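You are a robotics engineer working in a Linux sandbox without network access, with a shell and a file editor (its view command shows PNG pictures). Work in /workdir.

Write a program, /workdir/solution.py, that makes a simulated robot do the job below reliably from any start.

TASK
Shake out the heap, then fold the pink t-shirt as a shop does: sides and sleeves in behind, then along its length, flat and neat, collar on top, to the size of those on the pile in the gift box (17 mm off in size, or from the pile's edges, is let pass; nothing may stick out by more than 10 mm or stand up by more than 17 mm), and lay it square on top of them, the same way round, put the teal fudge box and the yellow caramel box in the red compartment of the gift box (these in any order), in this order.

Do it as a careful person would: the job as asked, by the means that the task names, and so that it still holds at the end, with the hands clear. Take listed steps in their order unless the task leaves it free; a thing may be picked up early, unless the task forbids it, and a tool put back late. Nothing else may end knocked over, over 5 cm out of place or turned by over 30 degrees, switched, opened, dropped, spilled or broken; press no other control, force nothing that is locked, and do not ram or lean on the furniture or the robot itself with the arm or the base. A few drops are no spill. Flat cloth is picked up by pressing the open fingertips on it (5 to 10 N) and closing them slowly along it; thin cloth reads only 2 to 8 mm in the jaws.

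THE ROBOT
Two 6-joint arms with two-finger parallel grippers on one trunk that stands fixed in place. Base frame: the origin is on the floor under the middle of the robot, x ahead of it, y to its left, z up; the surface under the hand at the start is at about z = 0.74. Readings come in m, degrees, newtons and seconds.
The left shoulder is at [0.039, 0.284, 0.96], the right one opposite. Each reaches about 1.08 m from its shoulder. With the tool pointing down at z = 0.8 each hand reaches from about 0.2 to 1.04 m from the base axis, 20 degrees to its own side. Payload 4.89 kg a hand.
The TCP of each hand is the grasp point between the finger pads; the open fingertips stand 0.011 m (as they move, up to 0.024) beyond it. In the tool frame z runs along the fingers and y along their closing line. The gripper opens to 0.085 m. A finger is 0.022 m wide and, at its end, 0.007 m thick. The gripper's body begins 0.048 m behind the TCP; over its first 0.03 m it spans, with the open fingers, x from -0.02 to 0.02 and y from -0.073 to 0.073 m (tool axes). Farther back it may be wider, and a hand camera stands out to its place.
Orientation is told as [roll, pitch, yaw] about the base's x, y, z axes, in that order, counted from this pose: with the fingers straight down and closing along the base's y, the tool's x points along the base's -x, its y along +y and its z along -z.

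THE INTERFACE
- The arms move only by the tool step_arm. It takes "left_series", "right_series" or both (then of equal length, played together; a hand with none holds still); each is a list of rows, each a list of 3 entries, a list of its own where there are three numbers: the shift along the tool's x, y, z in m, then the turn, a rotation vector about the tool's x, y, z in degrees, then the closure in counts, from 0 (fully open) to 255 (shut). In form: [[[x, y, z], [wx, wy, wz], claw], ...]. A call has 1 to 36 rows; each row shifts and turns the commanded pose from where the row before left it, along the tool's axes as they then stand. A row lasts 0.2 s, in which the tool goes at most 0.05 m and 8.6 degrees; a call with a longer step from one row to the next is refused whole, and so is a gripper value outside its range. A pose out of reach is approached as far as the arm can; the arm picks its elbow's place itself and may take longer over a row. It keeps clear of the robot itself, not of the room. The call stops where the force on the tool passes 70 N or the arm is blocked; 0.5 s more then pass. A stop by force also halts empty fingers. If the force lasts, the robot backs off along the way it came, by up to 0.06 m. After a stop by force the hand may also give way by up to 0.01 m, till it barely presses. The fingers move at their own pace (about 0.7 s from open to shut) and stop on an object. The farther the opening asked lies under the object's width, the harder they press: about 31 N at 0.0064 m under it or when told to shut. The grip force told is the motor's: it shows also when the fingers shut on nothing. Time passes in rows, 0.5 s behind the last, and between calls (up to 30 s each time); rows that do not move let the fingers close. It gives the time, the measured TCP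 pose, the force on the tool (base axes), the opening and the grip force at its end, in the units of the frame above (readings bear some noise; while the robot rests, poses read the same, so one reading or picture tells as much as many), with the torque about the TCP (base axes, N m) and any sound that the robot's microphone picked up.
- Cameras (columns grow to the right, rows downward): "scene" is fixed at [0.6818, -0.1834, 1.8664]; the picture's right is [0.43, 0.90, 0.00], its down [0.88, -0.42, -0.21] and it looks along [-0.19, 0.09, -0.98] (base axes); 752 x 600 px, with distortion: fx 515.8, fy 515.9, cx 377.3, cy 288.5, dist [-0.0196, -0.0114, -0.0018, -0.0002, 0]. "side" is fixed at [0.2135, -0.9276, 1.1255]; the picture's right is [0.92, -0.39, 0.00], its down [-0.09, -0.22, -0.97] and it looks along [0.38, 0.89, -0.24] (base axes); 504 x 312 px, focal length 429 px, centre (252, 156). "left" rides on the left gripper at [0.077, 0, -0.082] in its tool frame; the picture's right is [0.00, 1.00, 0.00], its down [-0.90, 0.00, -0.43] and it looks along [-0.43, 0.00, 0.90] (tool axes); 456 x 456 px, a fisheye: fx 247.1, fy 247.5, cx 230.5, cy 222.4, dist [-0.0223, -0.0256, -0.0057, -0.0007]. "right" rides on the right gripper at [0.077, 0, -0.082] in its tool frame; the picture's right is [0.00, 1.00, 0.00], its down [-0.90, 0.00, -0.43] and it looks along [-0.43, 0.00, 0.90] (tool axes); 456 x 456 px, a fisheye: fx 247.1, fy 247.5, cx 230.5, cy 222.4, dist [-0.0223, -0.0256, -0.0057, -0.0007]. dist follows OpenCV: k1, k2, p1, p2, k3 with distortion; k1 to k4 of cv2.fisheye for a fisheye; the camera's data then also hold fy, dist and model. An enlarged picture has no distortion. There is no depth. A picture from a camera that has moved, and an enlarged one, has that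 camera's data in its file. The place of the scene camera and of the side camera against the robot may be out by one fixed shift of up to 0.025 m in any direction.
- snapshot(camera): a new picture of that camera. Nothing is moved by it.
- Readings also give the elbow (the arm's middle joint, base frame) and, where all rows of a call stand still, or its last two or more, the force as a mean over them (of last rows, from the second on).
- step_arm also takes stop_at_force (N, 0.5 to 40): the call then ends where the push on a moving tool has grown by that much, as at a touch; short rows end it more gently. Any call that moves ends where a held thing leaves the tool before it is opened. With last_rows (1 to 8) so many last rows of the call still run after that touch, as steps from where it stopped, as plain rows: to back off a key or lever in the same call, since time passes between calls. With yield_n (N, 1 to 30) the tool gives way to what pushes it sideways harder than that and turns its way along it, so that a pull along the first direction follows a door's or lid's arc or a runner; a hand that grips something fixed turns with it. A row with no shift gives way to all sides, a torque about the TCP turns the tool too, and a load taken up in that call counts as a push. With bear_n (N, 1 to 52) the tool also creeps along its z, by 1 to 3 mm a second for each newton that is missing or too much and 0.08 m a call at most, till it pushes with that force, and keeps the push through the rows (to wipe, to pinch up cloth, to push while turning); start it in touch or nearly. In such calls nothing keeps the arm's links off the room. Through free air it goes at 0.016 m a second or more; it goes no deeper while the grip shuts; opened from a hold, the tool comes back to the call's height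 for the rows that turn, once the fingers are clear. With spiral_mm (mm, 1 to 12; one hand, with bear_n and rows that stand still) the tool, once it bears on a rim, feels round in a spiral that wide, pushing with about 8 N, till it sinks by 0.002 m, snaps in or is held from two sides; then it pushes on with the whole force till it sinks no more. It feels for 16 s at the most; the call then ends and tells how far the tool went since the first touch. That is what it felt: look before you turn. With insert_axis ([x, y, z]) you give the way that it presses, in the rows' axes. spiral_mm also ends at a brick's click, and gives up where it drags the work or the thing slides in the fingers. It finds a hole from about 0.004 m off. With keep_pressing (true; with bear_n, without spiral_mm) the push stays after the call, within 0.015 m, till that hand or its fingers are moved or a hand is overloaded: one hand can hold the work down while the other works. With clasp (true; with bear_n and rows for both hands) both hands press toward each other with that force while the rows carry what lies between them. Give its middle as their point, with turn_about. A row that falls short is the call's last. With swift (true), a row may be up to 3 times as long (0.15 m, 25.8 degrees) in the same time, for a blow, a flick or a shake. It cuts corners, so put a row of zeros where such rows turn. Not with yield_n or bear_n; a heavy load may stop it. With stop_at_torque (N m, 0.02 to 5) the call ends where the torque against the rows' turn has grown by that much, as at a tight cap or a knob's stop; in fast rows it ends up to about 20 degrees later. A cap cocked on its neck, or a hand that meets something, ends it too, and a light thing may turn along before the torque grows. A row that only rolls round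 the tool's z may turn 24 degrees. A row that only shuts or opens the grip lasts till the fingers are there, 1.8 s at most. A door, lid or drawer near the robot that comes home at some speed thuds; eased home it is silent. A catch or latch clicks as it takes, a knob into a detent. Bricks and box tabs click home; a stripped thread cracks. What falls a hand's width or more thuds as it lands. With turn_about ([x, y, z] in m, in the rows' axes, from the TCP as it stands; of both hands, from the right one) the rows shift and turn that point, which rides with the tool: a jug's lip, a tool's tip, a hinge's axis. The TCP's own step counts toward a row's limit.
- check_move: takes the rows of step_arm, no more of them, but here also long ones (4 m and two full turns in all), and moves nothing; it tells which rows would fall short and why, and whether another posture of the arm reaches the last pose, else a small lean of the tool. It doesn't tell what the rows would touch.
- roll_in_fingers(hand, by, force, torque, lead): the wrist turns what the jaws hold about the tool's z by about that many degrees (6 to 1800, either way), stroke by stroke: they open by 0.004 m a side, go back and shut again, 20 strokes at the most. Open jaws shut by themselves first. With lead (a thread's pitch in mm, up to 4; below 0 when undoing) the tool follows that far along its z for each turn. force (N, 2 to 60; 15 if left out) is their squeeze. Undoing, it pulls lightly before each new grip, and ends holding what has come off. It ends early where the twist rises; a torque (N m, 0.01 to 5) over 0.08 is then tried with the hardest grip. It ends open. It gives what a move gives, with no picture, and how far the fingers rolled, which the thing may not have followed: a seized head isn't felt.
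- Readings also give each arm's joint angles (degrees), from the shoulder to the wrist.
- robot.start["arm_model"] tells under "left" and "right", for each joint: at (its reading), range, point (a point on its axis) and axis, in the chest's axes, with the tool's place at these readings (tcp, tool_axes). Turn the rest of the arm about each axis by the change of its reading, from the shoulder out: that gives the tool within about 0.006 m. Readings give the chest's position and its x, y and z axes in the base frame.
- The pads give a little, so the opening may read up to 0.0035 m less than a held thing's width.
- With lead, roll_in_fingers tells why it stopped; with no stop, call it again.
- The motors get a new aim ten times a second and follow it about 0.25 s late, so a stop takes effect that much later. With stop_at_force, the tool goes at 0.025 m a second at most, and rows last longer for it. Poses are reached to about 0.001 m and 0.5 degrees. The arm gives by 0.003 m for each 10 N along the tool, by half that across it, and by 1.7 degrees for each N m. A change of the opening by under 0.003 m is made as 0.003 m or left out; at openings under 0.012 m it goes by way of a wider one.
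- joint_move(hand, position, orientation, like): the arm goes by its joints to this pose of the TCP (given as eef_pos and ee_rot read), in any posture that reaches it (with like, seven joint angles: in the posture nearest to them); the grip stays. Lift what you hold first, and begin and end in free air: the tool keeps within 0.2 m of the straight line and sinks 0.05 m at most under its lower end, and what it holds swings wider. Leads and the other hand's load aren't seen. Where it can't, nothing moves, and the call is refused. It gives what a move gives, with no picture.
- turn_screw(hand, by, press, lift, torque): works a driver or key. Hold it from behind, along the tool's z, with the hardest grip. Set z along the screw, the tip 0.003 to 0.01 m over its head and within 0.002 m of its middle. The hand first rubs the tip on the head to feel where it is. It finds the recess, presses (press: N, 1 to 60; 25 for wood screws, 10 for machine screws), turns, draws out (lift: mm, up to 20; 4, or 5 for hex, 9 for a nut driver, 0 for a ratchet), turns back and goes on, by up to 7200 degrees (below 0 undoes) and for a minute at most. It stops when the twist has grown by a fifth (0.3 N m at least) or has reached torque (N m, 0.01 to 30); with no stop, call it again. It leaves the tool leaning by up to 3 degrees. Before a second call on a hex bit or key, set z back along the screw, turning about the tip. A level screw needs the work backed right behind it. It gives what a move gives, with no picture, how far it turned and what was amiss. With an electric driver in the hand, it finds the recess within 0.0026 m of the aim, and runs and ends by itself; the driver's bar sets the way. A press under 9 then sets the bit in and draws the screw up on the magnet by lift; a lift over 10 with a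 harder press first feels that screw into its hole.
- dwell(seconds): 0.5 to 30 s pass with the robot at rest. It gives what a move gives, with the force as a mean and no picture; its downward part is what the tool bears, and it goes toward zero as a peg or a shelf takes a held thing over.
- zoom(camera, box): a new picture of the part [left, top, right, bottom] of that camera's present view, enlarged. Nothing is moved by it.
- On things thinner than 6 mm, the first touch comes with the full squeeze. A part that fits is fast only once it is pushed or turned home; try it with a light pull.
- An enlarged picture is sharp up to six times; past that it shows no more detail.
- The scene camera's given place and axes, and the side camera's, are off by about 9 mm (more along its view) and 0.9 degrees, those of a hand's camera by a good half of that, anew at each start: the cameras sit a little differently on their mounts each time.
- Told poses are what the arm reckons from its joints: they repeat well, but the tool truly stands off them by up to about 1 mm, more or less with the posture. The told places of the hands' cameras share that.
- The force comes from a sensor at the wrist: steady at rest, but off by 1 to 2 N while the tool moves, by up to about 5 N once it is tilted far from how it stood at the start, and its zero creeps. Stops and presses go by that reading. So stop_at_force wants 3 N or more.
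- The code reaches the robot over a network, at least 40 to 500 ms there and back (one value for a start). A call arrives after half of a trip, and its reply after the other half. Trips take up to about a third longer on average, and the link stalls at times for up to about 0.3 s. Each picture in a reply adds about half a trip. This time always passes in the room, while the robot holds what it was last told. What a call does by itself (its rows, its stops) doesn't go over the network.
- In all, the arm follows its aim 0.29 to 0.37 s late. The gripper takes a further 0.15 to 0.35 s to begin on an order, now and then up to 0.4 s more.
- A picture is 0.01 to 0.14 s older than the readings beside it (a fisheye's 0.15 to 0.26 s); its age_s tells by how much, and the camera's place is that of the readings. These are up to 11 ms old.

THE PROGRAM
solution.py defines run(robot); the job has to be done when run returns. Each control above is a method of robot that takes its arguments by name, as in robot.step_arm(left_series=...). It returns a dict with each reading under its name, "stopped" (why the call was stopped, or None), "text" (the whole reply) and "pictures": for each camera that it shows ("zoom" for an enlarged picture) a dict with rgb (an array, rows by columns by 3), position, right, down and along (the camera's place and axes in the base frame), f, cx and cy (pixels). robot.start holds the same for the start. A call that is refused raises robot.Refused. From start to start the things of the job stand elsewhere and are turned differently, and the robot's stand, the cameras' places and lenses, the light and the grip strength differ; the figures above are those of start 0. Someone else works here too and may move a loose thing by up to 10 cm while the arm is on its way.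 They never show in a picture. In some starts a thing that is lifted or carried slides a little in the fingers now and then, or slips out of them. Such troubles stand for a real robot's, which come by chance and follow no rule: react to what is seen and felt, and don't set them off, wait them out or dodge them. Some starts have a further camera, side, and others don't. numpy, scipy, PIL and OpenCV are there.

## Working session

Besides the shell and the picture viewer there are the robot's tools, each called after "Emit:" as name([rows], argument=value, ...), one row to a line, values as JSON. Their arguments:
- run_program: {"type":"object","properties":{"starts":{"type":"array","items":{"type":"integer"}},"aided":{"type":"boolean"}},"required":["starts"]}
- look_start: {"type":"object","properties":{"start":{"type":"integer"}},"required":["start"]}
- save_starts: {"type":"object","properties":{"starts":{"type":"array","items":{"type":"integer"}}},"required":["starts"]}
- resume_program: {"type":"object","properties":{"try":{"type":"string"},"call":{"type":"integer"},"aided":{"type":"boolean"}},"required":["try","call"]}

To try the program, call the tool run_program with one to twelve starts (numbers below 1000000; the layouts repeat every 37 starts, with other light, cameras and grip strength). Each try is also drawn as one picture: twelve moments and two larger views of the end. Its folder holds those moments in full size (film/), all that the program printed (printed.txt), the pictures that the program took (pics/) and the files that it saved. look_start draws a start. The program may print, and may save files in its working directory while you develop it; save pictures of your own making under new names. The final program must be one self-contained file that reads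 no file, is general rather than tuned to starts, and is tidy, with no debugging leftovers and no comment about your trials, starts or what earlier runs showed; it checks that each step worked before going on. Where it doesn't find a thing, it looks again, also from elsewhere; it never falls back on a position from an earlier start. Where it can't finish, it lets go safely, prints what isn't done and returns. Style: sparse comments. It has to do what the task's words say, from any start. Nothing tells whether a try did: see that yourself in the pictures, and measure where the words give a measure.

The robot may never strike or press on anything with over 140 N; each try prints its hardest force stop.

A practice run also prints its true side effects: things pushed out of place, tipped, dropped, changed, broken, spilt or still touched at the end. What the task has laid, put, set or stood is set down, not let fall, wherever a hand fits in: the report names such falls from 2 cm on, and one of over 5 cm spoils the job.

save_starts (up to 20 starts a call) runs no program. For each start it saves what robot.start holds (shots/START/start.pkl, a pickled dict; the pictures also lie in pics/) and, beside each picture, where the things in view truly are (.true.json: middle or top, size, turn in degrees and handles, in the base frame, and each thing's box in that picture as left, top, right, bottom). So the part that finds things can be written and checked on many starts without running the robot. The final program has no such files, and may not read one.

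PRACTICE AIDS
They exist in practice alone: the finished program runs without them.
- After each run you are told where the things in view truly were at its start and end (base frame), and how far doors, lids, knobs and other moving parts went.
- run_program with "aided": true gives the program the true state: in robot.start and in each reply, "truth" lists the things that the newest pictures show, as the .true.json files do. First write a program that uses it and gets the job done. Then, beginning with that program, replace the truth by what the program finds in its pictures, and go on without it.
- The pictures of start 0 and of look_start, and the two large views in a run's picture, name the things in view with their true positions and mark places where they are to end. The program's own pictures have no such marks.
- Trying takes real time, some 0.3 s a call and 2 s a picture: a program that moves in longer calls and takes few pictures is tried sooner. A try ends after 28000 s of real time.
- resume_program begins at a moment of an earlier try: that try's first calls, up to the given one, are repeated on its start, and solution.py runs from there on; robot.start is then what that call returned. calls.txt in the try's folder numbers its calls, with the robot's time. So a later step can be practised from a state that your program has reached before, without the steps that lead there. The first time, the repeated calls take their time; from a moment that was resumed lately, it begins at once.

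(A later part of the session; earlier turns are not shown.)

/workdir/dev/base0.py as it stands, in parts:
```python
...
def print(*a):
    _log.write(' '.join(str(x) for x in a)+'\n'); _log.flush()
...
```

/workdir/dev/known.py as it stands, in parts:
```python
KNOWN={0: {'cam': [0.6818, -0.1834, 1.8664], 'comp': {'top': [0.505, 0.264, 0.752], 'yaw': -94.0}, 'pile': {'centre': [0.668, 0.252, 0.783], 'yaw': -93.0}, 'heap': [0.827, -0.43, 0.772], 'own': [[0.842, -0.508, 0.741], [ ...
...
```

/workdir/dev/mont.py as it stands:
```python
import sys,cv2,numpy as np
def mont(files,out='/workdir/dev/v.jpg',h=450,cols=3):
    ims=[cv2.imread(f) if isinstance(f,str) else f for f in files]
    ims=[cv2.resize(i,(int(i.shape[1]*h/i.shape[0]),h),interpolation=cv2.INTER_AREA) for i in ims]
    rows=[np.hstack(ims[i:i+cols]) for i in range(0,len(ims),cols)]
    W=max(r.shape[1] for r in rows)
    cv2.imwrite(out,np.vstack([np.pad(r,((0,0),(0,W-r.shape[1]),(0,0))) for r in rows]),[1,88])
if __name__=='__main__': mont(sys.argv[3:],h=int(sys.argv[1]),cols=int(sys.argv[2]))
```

```bash
cd /workdir && cat src/40_job.py
```

```text
class Setback(Exception):
    """A step didn't work."""


class Eyes:
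    """The hand cameras, with how far each sits off its told place."""

    def __init__(self, arms):
        self.arms = arms
        self.offset = {h: np.zeros(3) for h in HANDS}

    def view(self, hand):
        view = View(self.arms.robot.snapshot(camera=hand)["pictures"][hand])
        view.position += self.arms.axes(hand) @ self.offset[hand]
        return view

    def over(self, hand, place, height, yaw):
        """The pose that holds a camera at a height above a place, or as near to it as the arm gets upright."""
        base = self.arms.base[hand][:2]
        tool = np.asarray(place[:2]) + 0.077 * heading(yaw)
        tool = base + unit(tool - base) * np.clip(norm(tool - base), 0.3, 0.84)
        return Pose(np.append(tool, TABLE + height - 0.082), self.arms.yaw_for(hand, tool, yaw), (0, 0), 0)

    def look(self, hand, place, height, yaw, others=None):
        self.arms.travel({hand: self.over(hand, place, height, yaw), **(others or {})}, settle=1)
        return self.view(hand)

    def true_up(self, places, heights):
        """Sees the same things from one spot with each hand turned both ways: half their shift is the camera's error."""
        arms, views = self.arms, {h: [] for h in places}
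        spots = {h: arms.base[h][:2] + unit(p[:2] - arms.base[h][:2]) * np.clip(norm(p[:2] - arms.base[h][:2]), 0.42, 0.8)
                 for h, p in places.items()}
        for turn in (-90, 90):
            arms.travel({h: self.over(h, spot, heights[h], arms.arm_bearing(h, spot) + turn) for h, spot in spots.items()}, 1)
            for h in places:
                views[h].append(self.view(h))
        for h, (first, second) in views.items():
            shift = shift_between(first, second, places[h], 0.17, places[h][2])
            if shift is not None and norm(shift) < 0.04:
                half = np.append(shift / 2, 0.0)
                self.offset[h] -= arms.axes(h).T @ half
                first.position += half
                second.position -= half
        return views


class Job:
    def __init__(self, robot):
        self.arms = Arms(robot)
        self.eyes = Eyes(self.arms)
        self.pile = self.compartment = self.bench = self.heap = None

    def survey(self):
        arms, eyes = self.arms, self.eyes
        arms.travel({"left": Pose([0.58, 0.24, 1.16], 0, (0, 0), 0), "right": Pose([0.62, -0.33, 1.16], 0, (0, 0), 0)}, 1)
        left, right = (eyes.view(h) for h in HANDS)
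        pile = find_pile(left, (0.7, 0.1), (0.55, 0.7), 0.003)
        heap = find_cloth(right, (0.7, -0.1), (0.55, 0.7), 0.003).mean(0)
        floor = find_compartment(left, pile)
        pile = Frame(pile.origin, floor.yaw - 90, pile.length, pile.width)
        edge = find_table_edge(right, pile) or Frame(pile.at(-0.3), pile.yaw)
        self.bench = Frame(edge.at(0, edge.of(floor.origin)[1] - 0.41), edge.yaw)
        views = eyes.true_up({"left": np.append(pile.at(-0.03), PILE_TOP), "right": np.append(heap, TABLE + 0.01)},
                             {"left": 0.42, "right": 0.38})
        self.pile, self.compartment = pile, floor
        self.heap = heap
        return views["right"]

    def measure_pile(self):
        view = self.eyes.look("left", self.pile.at(-0.05), 0.42, self.pile.yaw, {"right": self.arms.parked("right")})
        pile = find_pile(view, self.pile.origin, 0.3)
        floor = find_compartment(view, pile)
        self.compartment = floor
        self.pile = Frame(pile.at(0.003), floor.yaw - 90, pile.length + 0.007, pile.width + 0.007)

    def holding(self, hands):
        return all(self.arms.opening(h) > 0.0008 for h in hands)

    def pinch(self, grips, opening=0.04, force=7.0, z=TABLE + 0.003, high=0.08):
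        """Presses the open fingertips on the cloth and shuts them; a grip is a place, a yaw and a lean."""
        arms = self.arms

        def above(height):
            return {h: arms.tips_at(h, place, z + height, yaw, lean, opening).after(Pose(claw=claw_for(opening)))
                    for h, (place, yaw, lean) in grips.items()}

        arms.travel(above(high))
        arms.go(in_step([above(0.03), above(0.008), above(0.0)]))
        arms.work_claws(grips, [SHUT], bear_n=force)
        if not self.holding(grips):
            raise Setback("the fingers closed on nothing")

    def carry(self, stages, **options):
        hands = [h for h in stages[0] if self.arms.claw[h] == SHUT]
        self.arms.go(in_step(stages), **options)
        if not self.holding(hands):
            raise Setback("the shirt slipped")

    def let_go(self, hands, opening=0.04, wipe=None):
        """Opens the fingers and draws them off; with wipe, they first brush the pinched edge down that way."""
        arms, ways = self.arms, {}
        arms.work_claws(hands, [claw_for(opening)])
        for h in hands:
            p = arms.position(h) + (0 if wipe is None else np.append(wipe, 0.0))
            back = p - 0.03 * arms.axes(h)[:, 2]
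            ways[h] = [Pose(p), Pose(back), Pose(back + 0.045 * UP)]
        arms.go(ways)

    def at(self, u, v, height):
        return np.append(self.bench.at(u, v), TABLE + height)

    def take_cuff(self, views):
        arms, eyes = self.arms, self.eyes
        cuff = max((find_cuff(view, self.heap) for view in views), key=lambda found: found[0])[1]
        for _ in range(3):
            view = eyes.look("right", cuff.at(-0.06), 0.34, cuff.yaw, {"left": arms.parked("left")})
            seen, cuff = cuff, find_cuff(view, cuff.at(-0.08))[1]
            if norm(seen.origin - cuff.origin) < 0.015:
                break
        self.pinch({"right": (cuff.at(-0.024), arms.yaw_for("right", cuff.origin, cuff.yaw), (0, 0))}, high=0.14)

    def shake_by_one_cuff(self):
        arms, yaw = self.arms, self.bench.yaw
        u = np.clip(0.62 - self.bench.origin @ self.bench.along, 0.2, 0.33)
        top = self.at(u, 0.03, 0.62)
        way = [Pose(arms.position("right") + 0.2 * UP), Pose(top, yaw - 90, (0, 0))]
        way += [Pose(top - 0.1 * UP), Pose(top)] * 3 + [Pose(), Pose()]
        self.carry([{"right": pose} for pose in way], step=0.101, turn=14.0)
        self.carry([{"right": Pose(self.at(*place))} for place in
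                    ((u, 0.16, 0.6), (u - 0.01, 0.13, 0.48), (u - 0.06, -0.25, 0.08), (u - 0.06, -0.31, 0.05))])
        view = self.eyes.look("left", self.bench.at(u - 0.07, 0.14), 0.4, yaw)
        outline = find_cloth(view, self.bench.at(u - 0.03, 0.0), 0.4, z=TABLE + 0.01)
        held = arms.position("right")[:2]
        tip = outline[np.argmax(np.linalg.norm(outline - held, axis=1))]
        inward = bearing(held - tip) - 25
        self.pinch({"left": (tip + 0.004 * heading(inward), arms.yaw_for("left", tip, inward), (0, 0))})

    def spread(self, u, height, half):
        return {h: Pose(self.at(u, side * half, height), self.bench.yaw - 90, (0, 0)) for h, side in zip(HANDS, (1, -1))}

    def shake_by_both_cuffs(self):
        arms = self.arms
        end = max(0.06, 0.32 - self.bench.origin @ self.bench.along)
        u = end + 0.18
        self.carry([{h: Pose(arms.position(h) + 0.15 * UP) for h in HANDS}, self.spread(u, 0.47, 0.205)], step=0.06)
        self.carry([self.spread(u, 0.47, 0.27)], stop_at_force=3)
        half = norm(arms.position("left") - arms.position("right")) / 2 - 0.006
        self.carry([self.spread(u, height, half) for height in (0.39, 0.49, 0.39, 0.49, 0.49)], step=0.11)
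        self.carry([self.spread(end + du, height, half) for du, height in self.laying])
        self.let_go(HANDS)
        return end

    laying = ((0.4, 0.42), (0.38, 0.36), (0.06, 0.06), (0.0, 0.03))

    def see_shirt(self, u, z=TABLE + 0.005):
        aside = Pose(self.at(0.2, 0.42, 0.3), self.bench.yaw, (0, 0))
        view = self.eyes.look("right", self.bench.at(u - 0.045), 0.5, self.bench.yaw, {"left": aside})
        return find_cloth(view, self.bench.at(u), 0.4, z=z)

    def draw_hem(self, outline, way):
        """Leads the shirt by the corners of its hem through places along the bench, and leaves it square to the table."""
        corners = hem_corners(outline, self.bench)
        hem = Frame(np.mean(corners, 0), bearing(corners[0] - corners[1]) - 90)
        half = norm(corners[0] - corners[1]) / 2 - 0.018
        if not 0.12 < half < 0.15:
            raise Setback("the hem doesn't lie open")
        self.pinch({h: (hem.at(-0.015, side * half), hem.yaw - 90, (0, 0)) for h, side in zip(HANDS, (1, -1))})

        def holding(frame, u, height):
            return {h: self.arms.tips_at(h, frame.at(u, side * (half + 0.001)), TABLE + height, frame.yaw - 90)
                    for h, side in zip(HANDS, (1, -1))}

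        self.carry([holding(hem, -0.02, 0.04)] + [holding(self.bench, *place) for place in way])
        self.let_go(HANDS, wipe=self.hem_wipe * self.bench.along)

    hem_wipe, hang = 0.03, 0.43

    def smooth(self, fold):
        outline = self.see_shirt(fold + 0.15)
        if self.hang:
            near = max(-0.02, 0.29 - self.bench.origin @ self.bench.along)
            way = [(fold + 0.1, 0.2), (fold + 0.06, self.hang - 0.04), (near, self.hang), (near, self.hang), (near + 0.03, 0.37),
                   (near + 0.41, 0.035), (near + 0.45, 0.008)]
        else:
            way = [(fold + 0.08, 0.2), (fold - 0.04, 0.27), (fold - 0.04, 0.27), (fold + 0.27, 0.035), (fold + 0.49, 0.035), (fold + 0.5, 0.008)]
        self.draw_hem(outline, way)
        outline = self.see_shirt(way[-1][0] - 0.19)
        shirt = flat_shirt(outline, self.bench)
        if shirt is None or shirt.length < 1.28 * shirt.width:
            raise Setback("the shirt doesn't lie flat")
        return shirt, outline

    def fold_grips(self, arcs, yaw):
        """For two hands' arcs, the least turned and leaned grips with which the arms reach and keep apart."""
        arms, choices = self.arms, {}
        for h, arc in arcs.items():
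            choices[h] = []
            for turn in (0, 15, -15, 30, -30):
                for way in (yaw + turn, yaw + turn + 180):
                    way = arms.yaw_for(h, arc[0], way)
                    for tilt in (0, 12, -12, 24, -24, 36, -36, 50):
                        lean = tilt * heading(way)
                        places = [fingertips_at(p, p[2], way, lean) for p in (arc[0], arc[0] + 0.08 * UP, arc[4], arc[8] + 0.08 * UP)]
                        off = abs(way - arms.arm_bearing(h, arc[0]))
                        if off < 150 and all(arms.fits(h, p, lean) for p in places):
                            bodies = [arms.body(h, p, orientation(way, lean)) for p in places]
                            choices[h].append((turn ** 2 + tilt ** 2 + off, way, lean, bodies))
        pairs = sorted(((a, b) for a in choices["left"] for b in choices["right"]), key=lambda ab: ab[0][0] + ab[1][0])
        for pair in pairs:
            if all(apart(a, b) > 0.025 for a, b in zip(pair[0][3], pair[1][3])):
                return {h: choice[1:3] for h, choice in zip(HANDS, pair)}
        raise Setback("the arms can't both get at the shirt")

    fold_wipe, fold_opening, fold_in = 0.025, 0.04, 0.014

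    def fold_side(self, shirt, outline, side, line):
        """Lays a side and its sleeve over the back, about the line that runs that far from the middle."""
        out = side * shirt.left
        corner = farthest(outline, shirt.along + out) - 0.022 * shirt.along - self.fold_in * out
        cuff = farthest(outline, out) - 0.02 * out
        hem_hand, cuff_hand = HANDS[::side]
        arcs = {}
        for h, place, steep, land in ((hem_hand, corner, 1.0, 0.008), (cuff_hand, cuff, 0.8, 0.01 if side > 0 else 0.02)):
            reach = (place - shirt.origin) @ out - line
            t = np.linspace(0, 1, 9)[:, None]
            radius = reach - self.fold_opening / 2 * np.minimum(1, 3 * t)
            arcs[h] = np.c_[place + (radius * np.cos(np.pi * t) - reach) * out,
                            TABLE + steep * radius * np.sin(np.pi * t) + 0.004 + (land - 0.004) * t]
        grips = self.fold_grips(arcs, shirt.yaw)
        self.pinch({h: (arcs[h][0, :2], *grips[h]) for h in HANDS}, self.fold_opening)
        self.carry([{h: self.arms.tips_at(h, arcs[h][k], arcs[h][k, 2], *grips[h]) for h in HANDS} for k in range(1, 9)], step=0.04)
        self.let_go(HANDS, 0.035, -self.fold_wipe * out)

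    def fold_sides(self, shirt, outline):
        middle = self.bench.of(shirt.at(-0.21))[0]
        width = self.pile.width - 0.004
        self.fold_side(shirt, outline, 1, width / 2 - 0.003)
        outline = self.see_shirt(middle)
        u, v = shirt.of(outline).T
        edge = np.median(v[(v > 0.03) & (u < -0.05) & (u > -0.35)])
        self.fold_side(shirt, outline, -1, width - edge - 0.003)
        outline = self.see_shirt(middle, TABLE + 0.008)
        return squared(outline, shirt), outline

    def pair(self, frame, u, z, half, forward=0.0):
        """Both hands side by side, leaning apart, their fingertips either side of a frame's middle line."""
        return {h: self.arms.tips_at(h, frame.at(u, side * half), z, frame.yaw - 90 * side,
                                     forward * frame.along - 15 * side * frame.left) for h, side in zip(HANDS, (1, -1))}

    def pinch_end(self, strip, outline, end, half, inset, opening, force):
        """Takes an end of a strip in both hands; gives the frame between them."""
        u, v = strip.of(outline).T
        places = [strip.at(end * ((end * u)[np.abs(v - side * half) < 0.008].max() - inset), side * half) for side in (1, -1)]
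        places = [strip.at(strip.of(np.mean(places, 0))[0], side * half) for side in (1, -1)]
        self.pinch({h: (place, strip.yaw - 90 * side, -15 * side * strip.left) for h, place, side in zip(HANDS, places, (1, -1))},
                   opening, force, TABLE + 0.006)
        return Frame(np.mean(places, 0), strip.yaw)

    def lay_on_pile(self, strip, outline):
        """Lets the lower half down on the pile, and lays the collar's half back over it."""
        pile, half, opening = self.pile, 0.072, 0.04
        grip = self.pinch_end(strip, outline, -1, half, 0.016, opening, 10.0)
        hanging = grip.of(strip.at(strip.length / 2))[0] - opening / 2
        half += 0.001
        high = PILE_TOP + hanging
        hem = strip.length - 1.5 * pile.length - 0.015
        self.carry([self.pair(grip, 0.03, TABLE + 0.07, half), self.pair(grip, 0.2, TABLE + 0.33, half),
                    self.pair(grip, 0.22, high + 0.04, half)])
        self.carry([self.pair(pile, hem, high + 0.04, half)] + [self.pair(pile, hem, high + 0.02, half)] * 4, step=0.035)
        turn = -pile.length / 2 - 0.02
        self.carry([self.pair(pile, hem - 0.01, high, half), self.pair(pile, hem - 0.05, high - 0.025, half),
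                    self.pair(pile, turn, high - (hem - turn) + 0.025, half)], step=0.03)
        end = pile.length / 2 - 0.035
        self.carry([self.pair(pile, u, PILE_TOP + z, half) for u, z in ((-0.06, 0.17), (0.02, 0.115), (end - 0.01, 0.05), (end, 0.025))], step=0.03)
        self.let_go(HANDS, 0.035, 0.04 * pile.along)


def in_step(stages):
    return {h: [stage[h] for stage in stages] for h in stages[0]}
```

```bash
cd /workdir && cat build.sh dev/v1.py dev/dbg.py dev/lib.py; cat src/00* 2>/dev/null
```

```text
#!/bin/bash
cd /workdir
if [ -n "$1" ]; then cat src/*.py dev/dbg.py dev/known.py "$@" > solution.py; else cat src/*.py > solution.py; fi
import pickle, traceback
class Dev(Job):
    def __init__(s,robot):
        super().__init__(robot); s.robot=robot; s.k=0; s.views={}
        A=s.arms; _go=A.go
        def go(ways,**kw):
            g=A.room({h:w if isinstance(w,list) else [w] for h,w in ways.items()})
            if g<0.02: LOG('  gap',round(g,3))
            return _go(ways,**kw)
        A.go=go
        _view=s.eyes.view
        def view(h):
            v=_view(h); s.last=v; s.views[robot.n]=dict(v.__dict__); pickle.dump(s.views,open('views.pkl','wb')); return v
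        s.eyes.view=view
    def extra(s,p,half,cams=('side',)):
        for name in cams:
            c=s.robot.start['pictures'].get(name)
            if not c: continue
            v=View(c); u=v.project(p); r=half*c['f']/norm(p-v.position); H,Wd=v.rgb.shape[:2]; ry=r*(0.6 if name=='side' else 0.9)
            box=[int(x) for x in (max(0,u[0]-r),max(0,u[1]-ry),min(Wd,u[0]+r),min(H,u[1]+ry))]
            if box[2]-box[0]>30 and box[3]-box[1]>30:
                cv2.imwrite(f'{name}_{s.robot.n:03d}.png',s.robot.zoom(camera=name,box=box)['pictures']['zoom']['rgb'][:,:,::-1])
    def plan(s,c,half,z,yaw):
        cv2.imwrite(f'plan_{s.robot.n:03d}.png',s.last.plan(Grid(c,half,0.001,yaw),z)[:,:,::-1])
    def see_shirt(s,u,z=TABLE+0.005):
        o=super().see_shirt(u,z); s.plan(s.bench.at(u),0.3,z,s.bench.yaw); s.extra(s.at(u,0,0),0.3)
        q=s.bench.of(o); LOG('SEEN',q.min(0).round(3),q.max(0).round(3)); return o
    def fold_grips(s,arcs,yaw):
        g=super().fold_grips(arcs,yaw); LOG('GRIPS',g); return g
    watch=None
    def carry(s,stages,**o):
        super().carry(stages,**o)
        if s.watch: s.extra(s.arms.position('left')-0.12*UP,0.25,s.watch)
    def final(s):
        P=s.pile
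        for du,dv,h in ((-0.04,0,0.42),(-0.04,0.09,0.42),(-0.04,-0.09,0.42),(0.03,0,0.36)):
            s.eyes.look('left',P.at(du,dv),h,P.yaw,{'right':s.arms.parked('right')})
            if dv==0 and du<0: s.plan(P.origin,0.2,PILE_TOP+0.02,P.yaw)
        s.extra(np.append(P.origin,0.8),0.2,('side','scene'))
        s.arms.travel({'left':s.arms.parked('left'),'right':Pose(np.append(P.at(-0.02,-0.27),0.86),P.yaw+90,40*P.left,0)},1)
        cv2.imwrite('low.png',s.eyes.view('right').rgb[:,:,::-1]); LOG(s.robot.th('pink'))
    def flip(s,strip,outline):
        half=0.072; grip=s.pinch_end(strip,outline,-1,half,0.016,0.04,10.0); half+=0.001
        D=s.pile.length-0.035; fold=D
        s.carry([s.pair(grip,fold-(D-0.025*min(1,2*t))*np.cos(np.pi*t),TABLE+0.008+0.02*t+0.75*(D-0.025)*np.sin(np.pi*t),half) for t in np.linspace(0,1,11)[1:]],step=0.04)
        s.let_go(HANDS,0.035,0.04*strip.along)
        o=s.see_shirt(s.bench.of(grip.at(0.3))[0],TABLE+0.015); b=squared(o,strip); LOG('BUNDLE',b.__dict__); return b,o
    def carry_far(s,b,o):
        half=0.065; P=s.pile; g=s.pinch_end(b,o,1,half,0.026,0.06,10.0); half+=0.001; H=b.length-0.05
        s.carry([s.pair(g,-0.03,TABLE+0.07,half),s.pair(g,-0.15,TABLE+0.22,half),s.pair(g,-0.17,PILE_TOP+H+0.04,half)])
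        s.carry([s.pair(P,-0.125,PILE_TOP+H+0.04,half)]+[s.pair(P,-0.125,PILE_TOP+H+0.02,half)]*3,step=0.035)
        s.carry([s.pair(P,u,PILE_TOP+z,half) for u,z in ((-0.11,H),(-0.06,H-0.025),(0.045,0.05),(0.07,0.015))],step=0.03)
        s.let_go(HANDS,0.045,0.05*P.along)
    def carry_near(s,b,o):
        half=0.06; P=s.pile; g=s.pinch_end(b,o,-1,half,0.018,0.05,10.0); half+=0.001; H=b.length-0.04
        s.carry([s.pair(g,0.03,TABLE+0.07,half),s.pair(g,0.13,TABLE+0.22,half),s.pair(g,0.14,PILE_TOP+H+0.04,half)])
        s.carry([s.pair(P,0.125,PILE_TOP+H+0.04,half)]+[s.pair(P,0.125,PILE_TOP+H+0.02,half)]*3,step=0.035)
        s.carry([s.pair(P,u,PILE_TOP+z,half) for u,z in ((0.11,H),(0.06,H-0.025),(-0.06,0.05),(-0.085,0.012))],step=0.03)
        s.let_go(HANDS,0.045,-0.04*P.along)

def run(robot):
    robot=Spy(robot); J=Dev(robot); idx=which(robot.start['pictures']['scene']); K=KNOWN[idx]
    V={1:dict(),7:dict(fold_wipe=0,hem_wipe=0),
       11:dict(fold_opening=0.03,fold_in=0.011,hang=0),9:dict(end='far'),19:dict(end='near',hang=0,fold_opening=0.03,fold_in=0.011,fold_wipe=0),
       18:dict(fold_wipe=0.04)}[idx]
    J.end=None; J.__dict__.update(V); LOG('VAR',V)
    try:
        views=J.survey(); LOG('OFFSET',J.eyes.offset,'bench',J.bench.__dict__)
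        J.measure_pile(); LOG('PILE',J.pile.__dict__,K['pile'])
        J.take_cuff(views); J.shake_by_one_cuff(); end=J.shake_by_both_cuffs()
        shirt,o=J.smooth(end); LOG('SHIRT',shirt.__dict__)
        strip,o=J.fold_sides(shirt,o); LOG('STRIP',strip.__dict__); J.watch=('side','scene')
        if J.end:
            b,o=J.flip(strip,o); getattr(J,'carry_'+J.end)(b,o)
        else: J.lay_on_pile(strip,o)
        J.final()
    except Exception:
        LOG(traceback.format_exc())
        if type(robot.r).__name__=='Fake': raise


_log=open('log.txt','w')
def LOG(*a):
    _log.write(' '.join(str(x) for x in a)+'\n'); _log.flush()
class Spy:
    def __init__(s,r):
        s.r=r; s.start=r.start; s.Refused=r.Refused; s.n=0; s.t0=time.time(); s.T={}; s.keep(r.start)
    def keep(s,o):
        for t in o.get('truth') or []: s.T[t['name']]=t
    def __getattr__(s,name):
        f=getattr(s.r,name)
        def call(**kw):
            o=f(**kw); s.n+=1; s.keep(o)
            n=max([len(v) for k,v in kw.items() if k.endswith('series')]+[0])
            opt={k:v for k,v in kw.items() if not k.endswith('series')}
            LOG(f"[{s.n}] {name} n={n} {opt} wall {time.time()-s.t0:.0f} t={o.get('time')}")
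            for h in HANDS:
                if h+'_series' in kw: LOG('    ',h,o[h+'_eef_pos'],o[h+'_ee_rot'],o[h+'_ft_force'],o[h+'_opening'],o[h+'_grasp_force'])
            for ln in o['text'].split('\n'):
                if ln and not ln.startswith(('left_','right_','time','chest','pictures','left joints allow','right joints allow','truth','taken','stops so far')) and 'f, cx and cy' not in ln: LOG('     >',ln[:200])
            if name=='step_arm' or name=='zoom':
                for t in o.get('truth') or []:
                    if 'pink' in t['name'] and t!=getattr(s,'_l',None): LOG('    T',t['own_corners'],t['neck'],t['lies_open'],t['top_z']); s._l=t
            return o
        return call
    def th(s,k): return next(v for n,v in s.T.items() if k in n)
def zoom_at(robot,c,p,half):
    d=np.asarray(p)-c['position']; z=d@c['along']; u=np.array([c['cx']+c['f']*(d@c['right'])/z,c['cy']+c['f']*(d@c['down'])/z]); r=half*c['f']/z
    return robot.zoom(camera='scene',box=[int(x) for x in (max(0,u[0]-r),max(0,u[1]-r),min(752,u[0]+r),min(600,u[1]+r))])['pictures']['zoom']
import glob,json,pickle,sys,os
for _f in sorted(glob.glob('/workdir/src/*.py')): exec(open(_f).read())
sys.path.insert(0,'/workdir/dev')
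from viz import load
from mont import mont
def start(i): return pickle.load(open(f'/workdir/shots/{i}/start.pkl','rb'))
def truth(i):
    T={}
    for f in glob.glob(f'/workdir/shots/{i}/pics/*.true.json'):
        for t in json.load(open(f))['things']: T[t['name']]=t
    return lambda k: next((v for n,v in T.items() if k in n),None)
def bgr(x): return np.ascontiguousarray(x[:,:,::-1])
def gray(x,lo,hi): return cv2.cvtColor(np.clip((x-lo)/(hi-lo)*255,0,255).astype(np.uint8),cv2.COLOR_GRAY2BGR)
def views(run):
    out={}
    for k,d in pickle.load(open(f'/workdir/runs/{run}/views.pkl','rb')).items():
        v=View.__new__(View); v.__dict__.update(d); out[k]=v
    return out
def px(g,p): return tuple(int(round(x)) for x in g.pixel(p))
exec(open('/workdir/dev/known.py').read())
f3=lambda x: np.round(np.array(x)*1000).astype(int).tolist()
import re
def logged(run):
    """call number -> last truth at or before it"""
    out={}; n=0; T=None
    for l in open(f'/workdir/runs/{run}/log.txt'):
        m=re.match(r'\[(\d+)\]',l)
        if m: n=int(m[1]); out[n]=T
        if l.startswith('    T'):
            m=re.match(r'\s*T (\[\[.*\]\]) (\[[^\]]*\])',l); T=np.array(json.loads(m[1])+[json.loads(m[2])]); out[n]=T
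    return out
def bench_of(run):
    l=next(l for l in open(f'/workdir/runs/{run}/log.txt') if l.startswith('OFFSET'))
    m=re.search(r"bench \{'origin': array\(\[([^,]*),([^\]]*)\]\), 'yaw': (?:np.float64\()?([-0-9.e]*)",l); return Frame([float(m[1]),float(m[2])],float(m[3]))
```

```bash
cd /workdir && cat dev/fake.py dev/known.py | cut -c1-1500; ls runs; ls runs/015* | head -50; python3 - <<'E'
exec(open('dev/lib.py').read())
for i in range(20):
    K=KNOWN[i]; print(i,{k:np.round(v,3).tolist() if not isinstance(v,dict) else v for k,v in K.items() if k not in('sig','fp')})
E
```

```text
"""Kinematic stand-in for the robot with painted pictures: checks rows and catches crashes before a real try."""
import pickle,json,numpy as np,sys,cv2,os
from scipy.spatial.transform import Rotation as Rot
D=np.diag([-1.,1.,-1.])
class Fake:
    fake=1
    class Refused(Exception): pass
    def __init__(s,i):
        s.start=pickle.load(open(f'/workdir/shots/{i}/start.pkl','rb'))
        s.start['truth']=json.load(open(f'/workdir/shots/{i}/pics/000_scene.true.json'))['things']
        s.o=dict(s.start); s.t=0; s.V=pickle.load(open(f'/workdir/views/{i}.pkl','rb'))
    def step_arm(s,**kw):
        o=dict(s.o); o['text']=''; k=3 if kw.get('swift') else 1
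        for h in ('left','right'):
            rows=kw.get(h+'_series')
            if not rows: continue
            assert len(rows)<=36; n=len(rows)
            p=np.array(o[h+'_eef_pos']); R=Rot.from_euler('xyz',o[h+'_ee_rot'],degrees=True).as_matrix()@D
            for d,w,c in rows:
                assert np.linalg.norm(d)<=0.05*k and np.linalg.norm(w)<=8.6*k,(d,w); assert 0<=c<=255
                p=p+R@d; R=R@Rot.from_rotvec(w,degrees=True).as_matrix()
            o[h+'_eef_pos']=p.round(4).tolist(); o[h+'_ee_rot']=Rot.from_matrix(R@D).as_euler('xyz',degrees=True).round(1).tolist()
            o[h+'_opening']=max(0.004,round(0.0852*(1-c/255),4))
        s.t+=n*0.2+1+2.5*('bear_n' in kw); o['time']=round(s.t,1); s.o=o; return o
    def snapshot(s,camera): return {'text':'','pictures':{camera:s.V.get('wide_'+camera) or s.start['pictures'][camera]}}
    def zoom(s,camera,box): return {'text':'','pictures':{'zoom':s.start['pictures'][camera]}}
    def dwell(s,seconds): return s.o
    def check_move(s,**k): return {'text':''}
def poly(pts):
    pts=np.array(pts,float); return np.vstack([np.linspace(a,b,int(np.linalg.norm(b-a)/0.001)+1) for a,b in zip(pts,np.roll(pts,-1,0))])
def sym(h): return poly(h+[(u,-v) for u,v in h[::-1]])
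FLAT=sym([(0,0.155),(-0.245,0.155),(-0.25,0.2),(-0.315,0.245),(-0.375,0.13),(-0.425,0.055),(-0.41,0.001)])
STRIP=sym([(0,0.092),(-0.395,0.092),(-0.425,0.055),(-0.41,0.001)])
if __name__=='__main__':
    os.makedirs('/tmp/fk',exist_ok=True); os.chdir('/tmp/fk')
    for i in sys.argv[1:]:
        g={}; exec(open('/workdir/solution.py').read(),g); Job=g['Job']; st={'n':0,'hem':0.36}
        real=g['find_cloth']
        def find_cloth(view,around,half,cell=0.001,z=0.745):
            J=st.get('J'); who=sys._getframe(1).f_code.co_name
            if who=='shake_by_one_cuff':
                p=J.bench.of(J.arms.position('right')); q=poly([p,p+(0.1,0.3),p+(0.09,0.47),p+(-0.05,0.25)])
            elif who=='see_shirt':
                st['n']+=1; q=(FLAT if st['n']<4 else STRIP)+(st['hem'],0)
                if st['n']>4: q=STRIP*(0.52,1)+(st['hem']+0.03,0)
            else: return real(view,around,half,cell,z)
            return J.bench.origin+q@np.array([J.bench.along,J.bench.left])
        g['find_cloth']=find_cloth
        init,draw=Job.__init__,Job.draw_hem
        def i2(s,r): init(s,r); st['J']=s
        def d2(s,o,u): draw(s,o,u); st['hem']=u[-1][0]+0.02
        Job.__init__,Job.draw_hem=i2,d2
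        F=Fake(int(i)); g['run'](F); print(i,'time',round(F.t),[l.strip() for l in open('log.txt') if 'gap' in l or 'GRIPS' in l])

KNOWN={0: {'cam': [0.6818, -0.1834, 1.8664], 'comp': {'top': [0.505, 0.264, 0.752], 'yaw': -94.0}, 'pile': {'centre': [0.668, 0.252, 0.783], 'yaw': -93.0}, 'heap': [0.827, -0.43, 0.772], 'own': [[0.842, -0.508, 0.741], [0.825, -0.437, 0.741], [0.919, -0.368, 0.741], [0.758, -0.495, 0.741]]}, 1: {'cam': [0.0962, 0.0969, 1.7854], 'comp': {'top': [0.399, 0.274, 0.752], 'yaw': -87.0}, 'pile': {'centre': [0.562, 0.281, 0.783], 'yaw': -87.0}, 'heap': [0.726, -0.335, 0.772], 'own': [[0.715, -0.414, 0.741], [0.722, -0.341, 0.741], [0.833, -0.307, 0.741], [0.64, -0.373, 0.741]]}, 2: {'cam': [0.8302, -0.2058, 1.8492], 'comp': {'top': [0.923, 0.212, 0.752], 'yaw': -132.0}, 'pile': {'centre': [1.044, 0.103, 0.783], 'yaw': -131.4}, 'heap': [0.613, -0.433, 0.772], 'own': [[0.562, -0.493, 0.741], [0.606, -0.435, 0.741], [0.719, -0.466, 0.741], [0.52, -0.419, 0.741]]}, 3: {'cam': [0.5877, -0.243, 1.8319], 'comp': {'top': [0.46, 0.241, 0.752], 'yaw': -81.0}, 'pile': {'centre': [0.621, 0.266, 0.783], 'yaw': -80.0}, 'heap': [0.744, -0.4, 0.772], 'own': [[0.751, -0.479, 0.741], [0.74, -0.407, 0.741], [0.841, -0.348, 0.741], [0.668, -0.458, 0.741]]}, 4: {'cam': [0.759, -0.4414, 2.1132], 'comp': {'top': [0.454, 0.121, 0.752], 'yaw': -92.0}, 'pile': {'centre': [0.617, 0.113, 0.783], 'yaw': -92.0}, 'heap': [0.765, -0.458, 0.772], 'own': [[0.77, -0.537, 0.741], [0.761, -0.465, 0.741], [0.863, -0.407, 0.741], [0.688, -0.514, 0.741]]}, 5: {'cam': [0.5283, -0.3248, 1.779], 'comp': {'top': [0.406, 0.26, 
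def which(sc): return min(KNOWN,key=lambda i: norm(np.array(KNOWN[i]["cam"])-sc["position"]))
002_start2
003_start0
004_start10
004_start11
004_start12
004_start7
005_start1
005_start11
005_start12
005_start13
005_start3
005_start4
005_start5
005_start7
005_start9
006_start1
006_start4
007_start1
007_start3
007_start4
007_start5
007_start7
008_start1
009_start4
010_start7
011_start1
011_start11
011_start19
011_start5
011_start7
011_start9
012_start0
012_start1
012_start2
012_start3
012_start4
012_start5
012_start6
012_start7
012_start8
012_start9
013_start10
013_start11
013_start12
013_start13
013_start14
013_start15
013_start16
013_start17
013_start18
013_start19
014_start1
014_start18
014_start19
014_start5
014_start7
014_start9
015_start1
015_start11
015_start18
015_start19
015_start7
015_start9
runs/015_start1:
calls.txt
film
film.png
log.txt
low.png
pics
plan_031.png
plan_040.png
plan_049.png
plan_058.png
plan_078.png
printed.txt
scene_064.png
scene_067.png
scene_070.png
scene_073.png
scene_085.png
side_031.png
side_040.png
side_049.png
side_058.png
side_063.png
side_066.png
side_069.png
side_072.png
side_084.png
solution.py
views.pkl

runs/015_start11:
calls.txt
film
film.png
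log.txt
low.png
pics
plan_031.png
plan_040.png
plan_049.png
plan_058.png
plan_078.png
printed.txt
scene_064.png
scene_067.png
scene_070.png
scene_073.png
scene_085.png
side_031.png
side_040.png
0 {'cam': [0.682, -0.183, 1.866], 'comp': {'top': [0.505, 0.264, 0.752], 'yaw': -94.0}, 'pile': {'centre': [0.668, 0.252, 0.783], 'yaw': -93.0}, 'heap': [0.827, -0.43, 0.772], 'own': [[0.842, -0.508, 0.741], [0.825, -0.437, 0.741], [0.919, -0.368, 0.741], [0.758, -0.495, 0.741]]}
1 {'cam': [0.096, 0.097, 1.785], 'comp': {'top': [0.399, 0.274, 0.752], 'yaw': -87.0}, 'pile': {'centre': [0.562, 0.281, 0.783], 'yaw': -87.0}, 'heap': [0.726, -0.335, 0.772], 'own': [[0.715, -0.414, 0.741], [0.722, -0.341, 0.741], [0.833, -0.307, 0.741], [0.64, -0.373, 0.741]]}
2 {'cam': [0.83, -0.206, 1.849], 'comp': {'top': [0.923, 0.212, 0.752], 'yaw': -132.0}, 'pile': {'centre': [1.044, 0.103, 0.783], 'yaw': -131.4}, 'heap': [0.613, -0.433, 0.772], 'own': [[0.562, -0.493, 0.741], [0.606, -0.435, 0.741], [0.719, -0.466, 0.741], [0.52, -0.419, 0.741]]}
3 {'cam': [0.588, -0.243, 1.832], 'comp': {'top': [0.46, 0.241, 0.752], 'yaw': -81.0}, 'pile': {'centre': [0.621, 0.266, 0.783], 'yaw': -80.0}, 'heap': [0.744, -0.4, 0.772], 'own': [[0.751, -0.479, 0.741], [0.74, -0.407, 0.741], [0.841, -0.348, 0.741], [0.668, -0.458, 0.741]]}
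4 {'cam': [0.759, -0.441, 2.113], 'comp': {'top': [0.454, 0.121, 0.752], 'yaw': -92.0}, 'pile': {'centre': [0.617, 0.113, 0.783], 'yaw': -92.0}, 'heap': [0.765, -0.458, 0.772], 'own': [[0.77, -0.537, 0.741], [0.761, -0.465, 0.741], [0.863, -0.407, 0.741], [0.688, -0.514, 0.741]]}
5 {'cam': [0.528, -0.325, 1.779], 'comp': {'top': [0.406, 0.26, 0.752], 'yaw': -97.0}, 'pile': {'centre': [0.567, 0.239, 0.783], 'yaw': -97.0}, 'heap': [0.696, -0.32, 0.772], 'own': [[0.73, -0.391, 0.741], [0.695, -0.327, 0.741], [0.769, -0.237, 0.741], [0.646, -0.399, 0.741]]}
6 {'cam': [0.131, 0.067, 1.796], 'comp': {'top': [0.505, 0.201, 0.752], 'yaw': -87.0}, 'pile': {'centre': [0.668, 0.208, 0.783], 'yaw': -87.0}, 'heap': [0.786, -0.467, 0.772], 'own': [[0.776, -0.546, 0.741], [0.782, -0.473, 0.741], [0.893, -0.438, 0.741], [0.7, -0.506, 0.741]]}
7 {'cam': [0.498, -0.353, 1.787], 'comp': {'top': [0.459, 0.327, 0.752], 'yaw': -93.0}, 'pile': {'centre': [0.622, 0.318, 0.783], 'yaw': -92.0}, 'heap': [0.742, -0.312, 0.772], 'own': [[0.726, -0.389, 0.741], [0.737, -0.317, 0.741], [0.85, -0.29, 0.741], [0.653, -0.345, 0.741]]}
8 {'cam': [0.282, -0.127, 1.822], 'comp': {'top': [0.543, 0.219, 0.752], 'yaw': -88.0}, 'pile': {'centre': [0.706, 0.223, 0.783], 'yaw': -88.0}, 'heap': [0.854, -0.403, 0.772], 'own': [[0.889, -0.474, 0.741], [0.854, -0.41, 0.741], [0.926, -0.319, 0.741], [0.805, -0.483, 0.741]]}
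9 {'cam': [0.542, -0.283, 1.805], 'comp': {'top': [0.457, 0.255, 0.752], 'yaw': -93.0}, 'pile': {'centre': [0.62, 0.245, 0.783], 'yaw': -93.0}, 'heap': [0.735, -0.347, 0.772], 'own': [[0.708, -0.422, 0.741], [0.729, -0.352, 0.741], [0.845, -0.339, 0.741], [0.642, -0.368, 0.741]]}
10 {'cam': [0.461, 0.258, 1.853], 'comp': {'top': [0.848, 0.286, 0.752], 'yaw': -132.0}, 'pile': {'centre': [0.969, 0.177, 0.783], 'yaw': -131.4}, 'heap': [0.557, -0.312, 0.772], 'own': [[0.517, -0.381, 0.741], [0.55, -0.316, 0.741], [0.666, -0.326, 0.741], [0.462, -0.315, 0.741]]}
11 {'cam': [0.45, 0.2, 1.826], 'comp': {'top': [0.399, 0.253, 0.752], 'yaw': -86.0}, 'pile': {'centre': [0.562, 0.262, 0.783], 'yaw': -86.0}, 'heap': [0.659, -0.303, 0.772], 'own': [[0.642, -0.38, 0.741], [0.654, -0.308, 0.741], [0.767, -0.282, 0.741], [0.57, -0.334, 0.741]]}
12 {'cam': [0.347, 0.098, 1.857], 'comp': {'top': [0.351, 0.181, 0.752], 'yaw': -88.0}, 'pile': {'centre': [0.514, 0.184, 0.783], 'yaw': -88.0}, 'heap': [0.575, -0.413, 0.772], 'own': [[0.554, -0.49, 0.741], [0.57, -0.418, 0.741], [0.684, -0.397, 0.741], [0.485, -0.441, 0.741]]}
13 {'cam': [0.051, 0.0, 1.813], 'comp': {'top': [0.359, 0.208, 0.752], 'yaw': -99.0}, 'pile': {'centre': [0.52, 0.182, 0.783], 'yaw': -98.0}, 'heap': [0.647, -0.37, 0.772], 'own': [[0.657, -0.448, 0.741], [0.644, -0.377, 0.741], [0.743, -0.314, 0.741], [0.574, -0.429, 0.741]]}
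14 {'cam': [0.233, -0.057, 1.87], 'comp': {'top': [0.351, 0.235, 0.752], 'yaw': -94.0}, 'pile': {'centre': [0.513, 0.222, 0.783], 'yaw': -94.0}, 'heap': [0.652, -0.422, 0.772], 'own': [[0.676, -0.498, 0.741], [0.65, -0.43, 0.741], [0.736, -0.35, 0.741], [0.591, -0.494, 0.741]]}
15 {'cam': [0.897, 0.038, 1.827], 'comp': {'top': [0.701, 0.257, 0.752], 'yaw': -94.0}, 'pile': {'centre': [0.863, 0.245, 0.783], 'yaw': -93.0}, 'heap': [0.993, -0.368, 0.772], 'own': [[0.976, -0.445, 0.741], [0.988, -0.373, 0.741], [1.101, -0.347, 0.741], [0.904, -0.4, 0.741]]}
16 {'cam': [0.365, -0.001, 1.863], 'comp': {'top': [0.401, 0.18, 0.752], 'yaw': -90.0}, 'pile': {'centre': [0.565, 0.179, 0.783], 'yaw': -90.0}, 'heap': [0.73, -0.449, 0.772], 'own': [[0.705, -0.524, 0.741], [0.725, -0.454, 0.741], [0.84, -0.44, 0.741], [0.639, -0.471, 0.741]]}
17 {'cam': [0.818, 0.058, 1.822], 'comp': {'top': [0.548, 0.264, 0.752], 'yaw': -93.0}, 'pile': {'centre': [0.711, 0.255, 0.783], 'yaw': -92.0}, 'heap': [0.871, -0.382, 0.772], 'own': [[0.892, -0.459, 0.741], [0.869, -0.389, 0.741], [0.958, -0.314, 0.741], [0.807, -0.451, 0.741]]}
18 {'cam': [0.504, -0.35, 1.814], 'comp': {'top': [0.45, 0.282, 0.752], 'yaw': -94.0}, 'pile': {'centre': [0.612, 0.269, 0.783], 'yaw': -94.0}, 'heap': [0.756, -0.368, 0.772], 'own': [[0.774, -0.445, 0.741], [0.754, -0.375, 0.741], [0.845, -0.302, 0.741], [0.69, -0.435, 0.741]]}
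19 {'cam': [0.645, -0.224, 1.791], 'comp': {'top': [0.403, 0.321, 0.752], 'yaw': -96.0}, 'pile': {'centre': [0.565, 0.303, 0.783], 'yaw': -95.0}, 'heap': [0.718, -0.335, 0.772], 'own': [[0.749, -0.408, 0.741], [0.717, -0.343, 0.741], [0.794, -0.256, 0.741], [0.664, -0.413, 0.741]]}
```

View /workdir/start0/pics/000_scene.png

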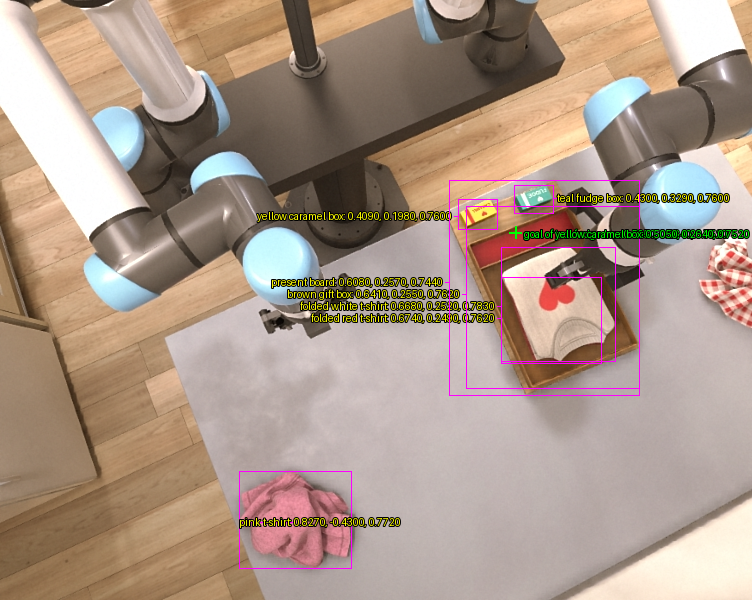

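```bash
cd /workdir && ls runs/015_start9/*.png && python3 dev/mont.py 420 4 runs/015_start9/plan_*.png runs/015_start9/low.png; grep -v '^\[\|^     ' runs/015_start9/log.txt | cut -c1-260 | grep -v '^    T' | head -30; cat /tmp/t16.py
```

```text
runs/015_start9/film.png
runs/015_start9/low.png
runs/015_start9/plan_031.png
runs/015_start9/plan_040.png
runs/015_start9/plan_049.png
runs/015_start9/plan_058.png
runs/015_start9/plan_069.png
runs/015_start9/plan_086.png
runs/015_start9/scene_064.png
runs/015_start9/scene_075.png
runs/015_start9/scene_078.png
runs/015_start9/scene_081.png
runs/015_start9/scene_093.png
runs/015_start9/side_031.png
runs/015_start9/side_040.png
runs/015_start9/side_049.png
runs/015_start9/side_058.png
runs/015_start9/side_063.png
runs/015_start9/side_069.png
runs/015_start9/side_074.png
runs/015_start9/side_077.png
runs/015_start9/side_080.png
runs/015_start9/side_092.png
VAR {'end': 'far'}
OFFSET {'left': array([-3.79053192e-03, -4.25805495e-03,  2.89111510e-05]), 'right': array([-3.08541080e-03,  4.32784140e-03, -5.38506319e-06])} bench {'origin': array([ 0.31195633, -0.14917611]), 'yaw': np.float64(-0.7263107299804688), 'length': 0.0, 'width':
PILE {'origin': array([0.61692597, 0.24583513]), 'yaw': np.float64(-2.6718673706054688), 'length': np.float64(0.22378659165042059), 'width': np.float64(0.18570268904024828), 'along': array([ 0.99891288, -0.04661598]), 'left': array([0.04661598, 0.99891288])} {
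SEEN [ 0.027 -0.252] [0.369 0.251]
SEEN [ 0.025 -0.205] [0.456 0.198]
SHIRT {'origin': array([ 0.76422699, -0.15731931]), 'yaw': np.float64(-1.5647523708071194), 'length': np.float64(0.42782674670655246), 'width': np.float64(0.32190988999319203), 'along': array([ 0.9996271 , -0.02730669]), 'left': array([0.02730669, 0.9996271 ])
GRIPS {'left': (np.float64(-1.5647523708071276), array([ 0., -0.])), 'right': (np.float64(-1.5647523708071347), array([ 0., -0.]))}
SEEN [ 0.03  -0.203] [0.469 0.096]
GRIPS {'left': (np.float64(-1.5647523708071063), array([ 0., -0.])), 'right': (np.float64(-1.564752370807117), array([-11.99552524,   0.32768023]))}
  gap 0.019
SEEN [ 0.033 -0.092] [0.469 0.092]
STRIP {'origin': array([ 0.5633628 , -0.15541418]), 'yaw': np.float64(-2.828289189050688), 'length': np.float64(0.4380363868472777), 'width': np.float64(0.17760800473103017), 'along': array([ 0.9987819 , -0.04934291]), 'left': array([0.04934291, 0.9987819 ])}
SEEN [ 0.246 -0.096] [0.469 0.083]
BUNDLE {'origin': array([ 0.66992356, -0.15995491]), 'yaw': np.float64(-2.4594013025276187), 'length': np.float64(0.21903049565195576), 'width': np.float64(0.1762912274802037), 'along': array([ 0.99907888, -0.04291147]), 'left': array([0.04291147, 0.99907888])
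{'name': 'pink t-shirt', 'centre': [0.623, 0.253, 0.808], 'corners': [[0.521, 0.178, 0.825], [0.716, 0.162, 0.803], [0.739, 0.323, 0.807], [0.534, 0.342, 0.809]], 'top_z': 0.828, 'own_corners': [[0.717, 0.26, 0.801], [0.709, 0.198, 0.806], [0.609, 0.208, 0.814
exec(open('/workdir/dev/lib.py').read())
ims=[]
for run in sys.argv[1:]:
    V=views(run); T=logged(run); B=bench_of(run); lines=open(f'/workdir/runs/{run}/log.txt').read()
    ks=[int(x) for x in re.findall(r"\[(\d+)\] snapshot n=0 \{'camera': 'left'",lines)]; k=ks[4]
    g=Grid(B.at(0.28,-0.03),(0.18,0.3),0.001,B.yaw); im=bgr(V[k].plan(g,0.75))
    for j,p in enumerate(T[k+1]): cv2.circle(im,px(g,p),3,(255,0,0),1); cv2.putText(im,str(j),px(g,p),0,0.6,(255,0,0),1)
    m=re.search(rf"\[{k+3}\].*\n\s*left \[([^\]]*)\]",lines); p=np.array([float(x) for x in m[1].split(',')]); cv2.drawMarker(im,px(g,p),(0,0,0),0,8)
    cv2.putText(im,run+' z3 %.3f z0 %.3f'%(T[k+1][3][2],T[k+1][0][2]),(5,20),0,0.6,(0,0,0),1); ims.append(im)
mont(ims,h=360,cols=3)
```

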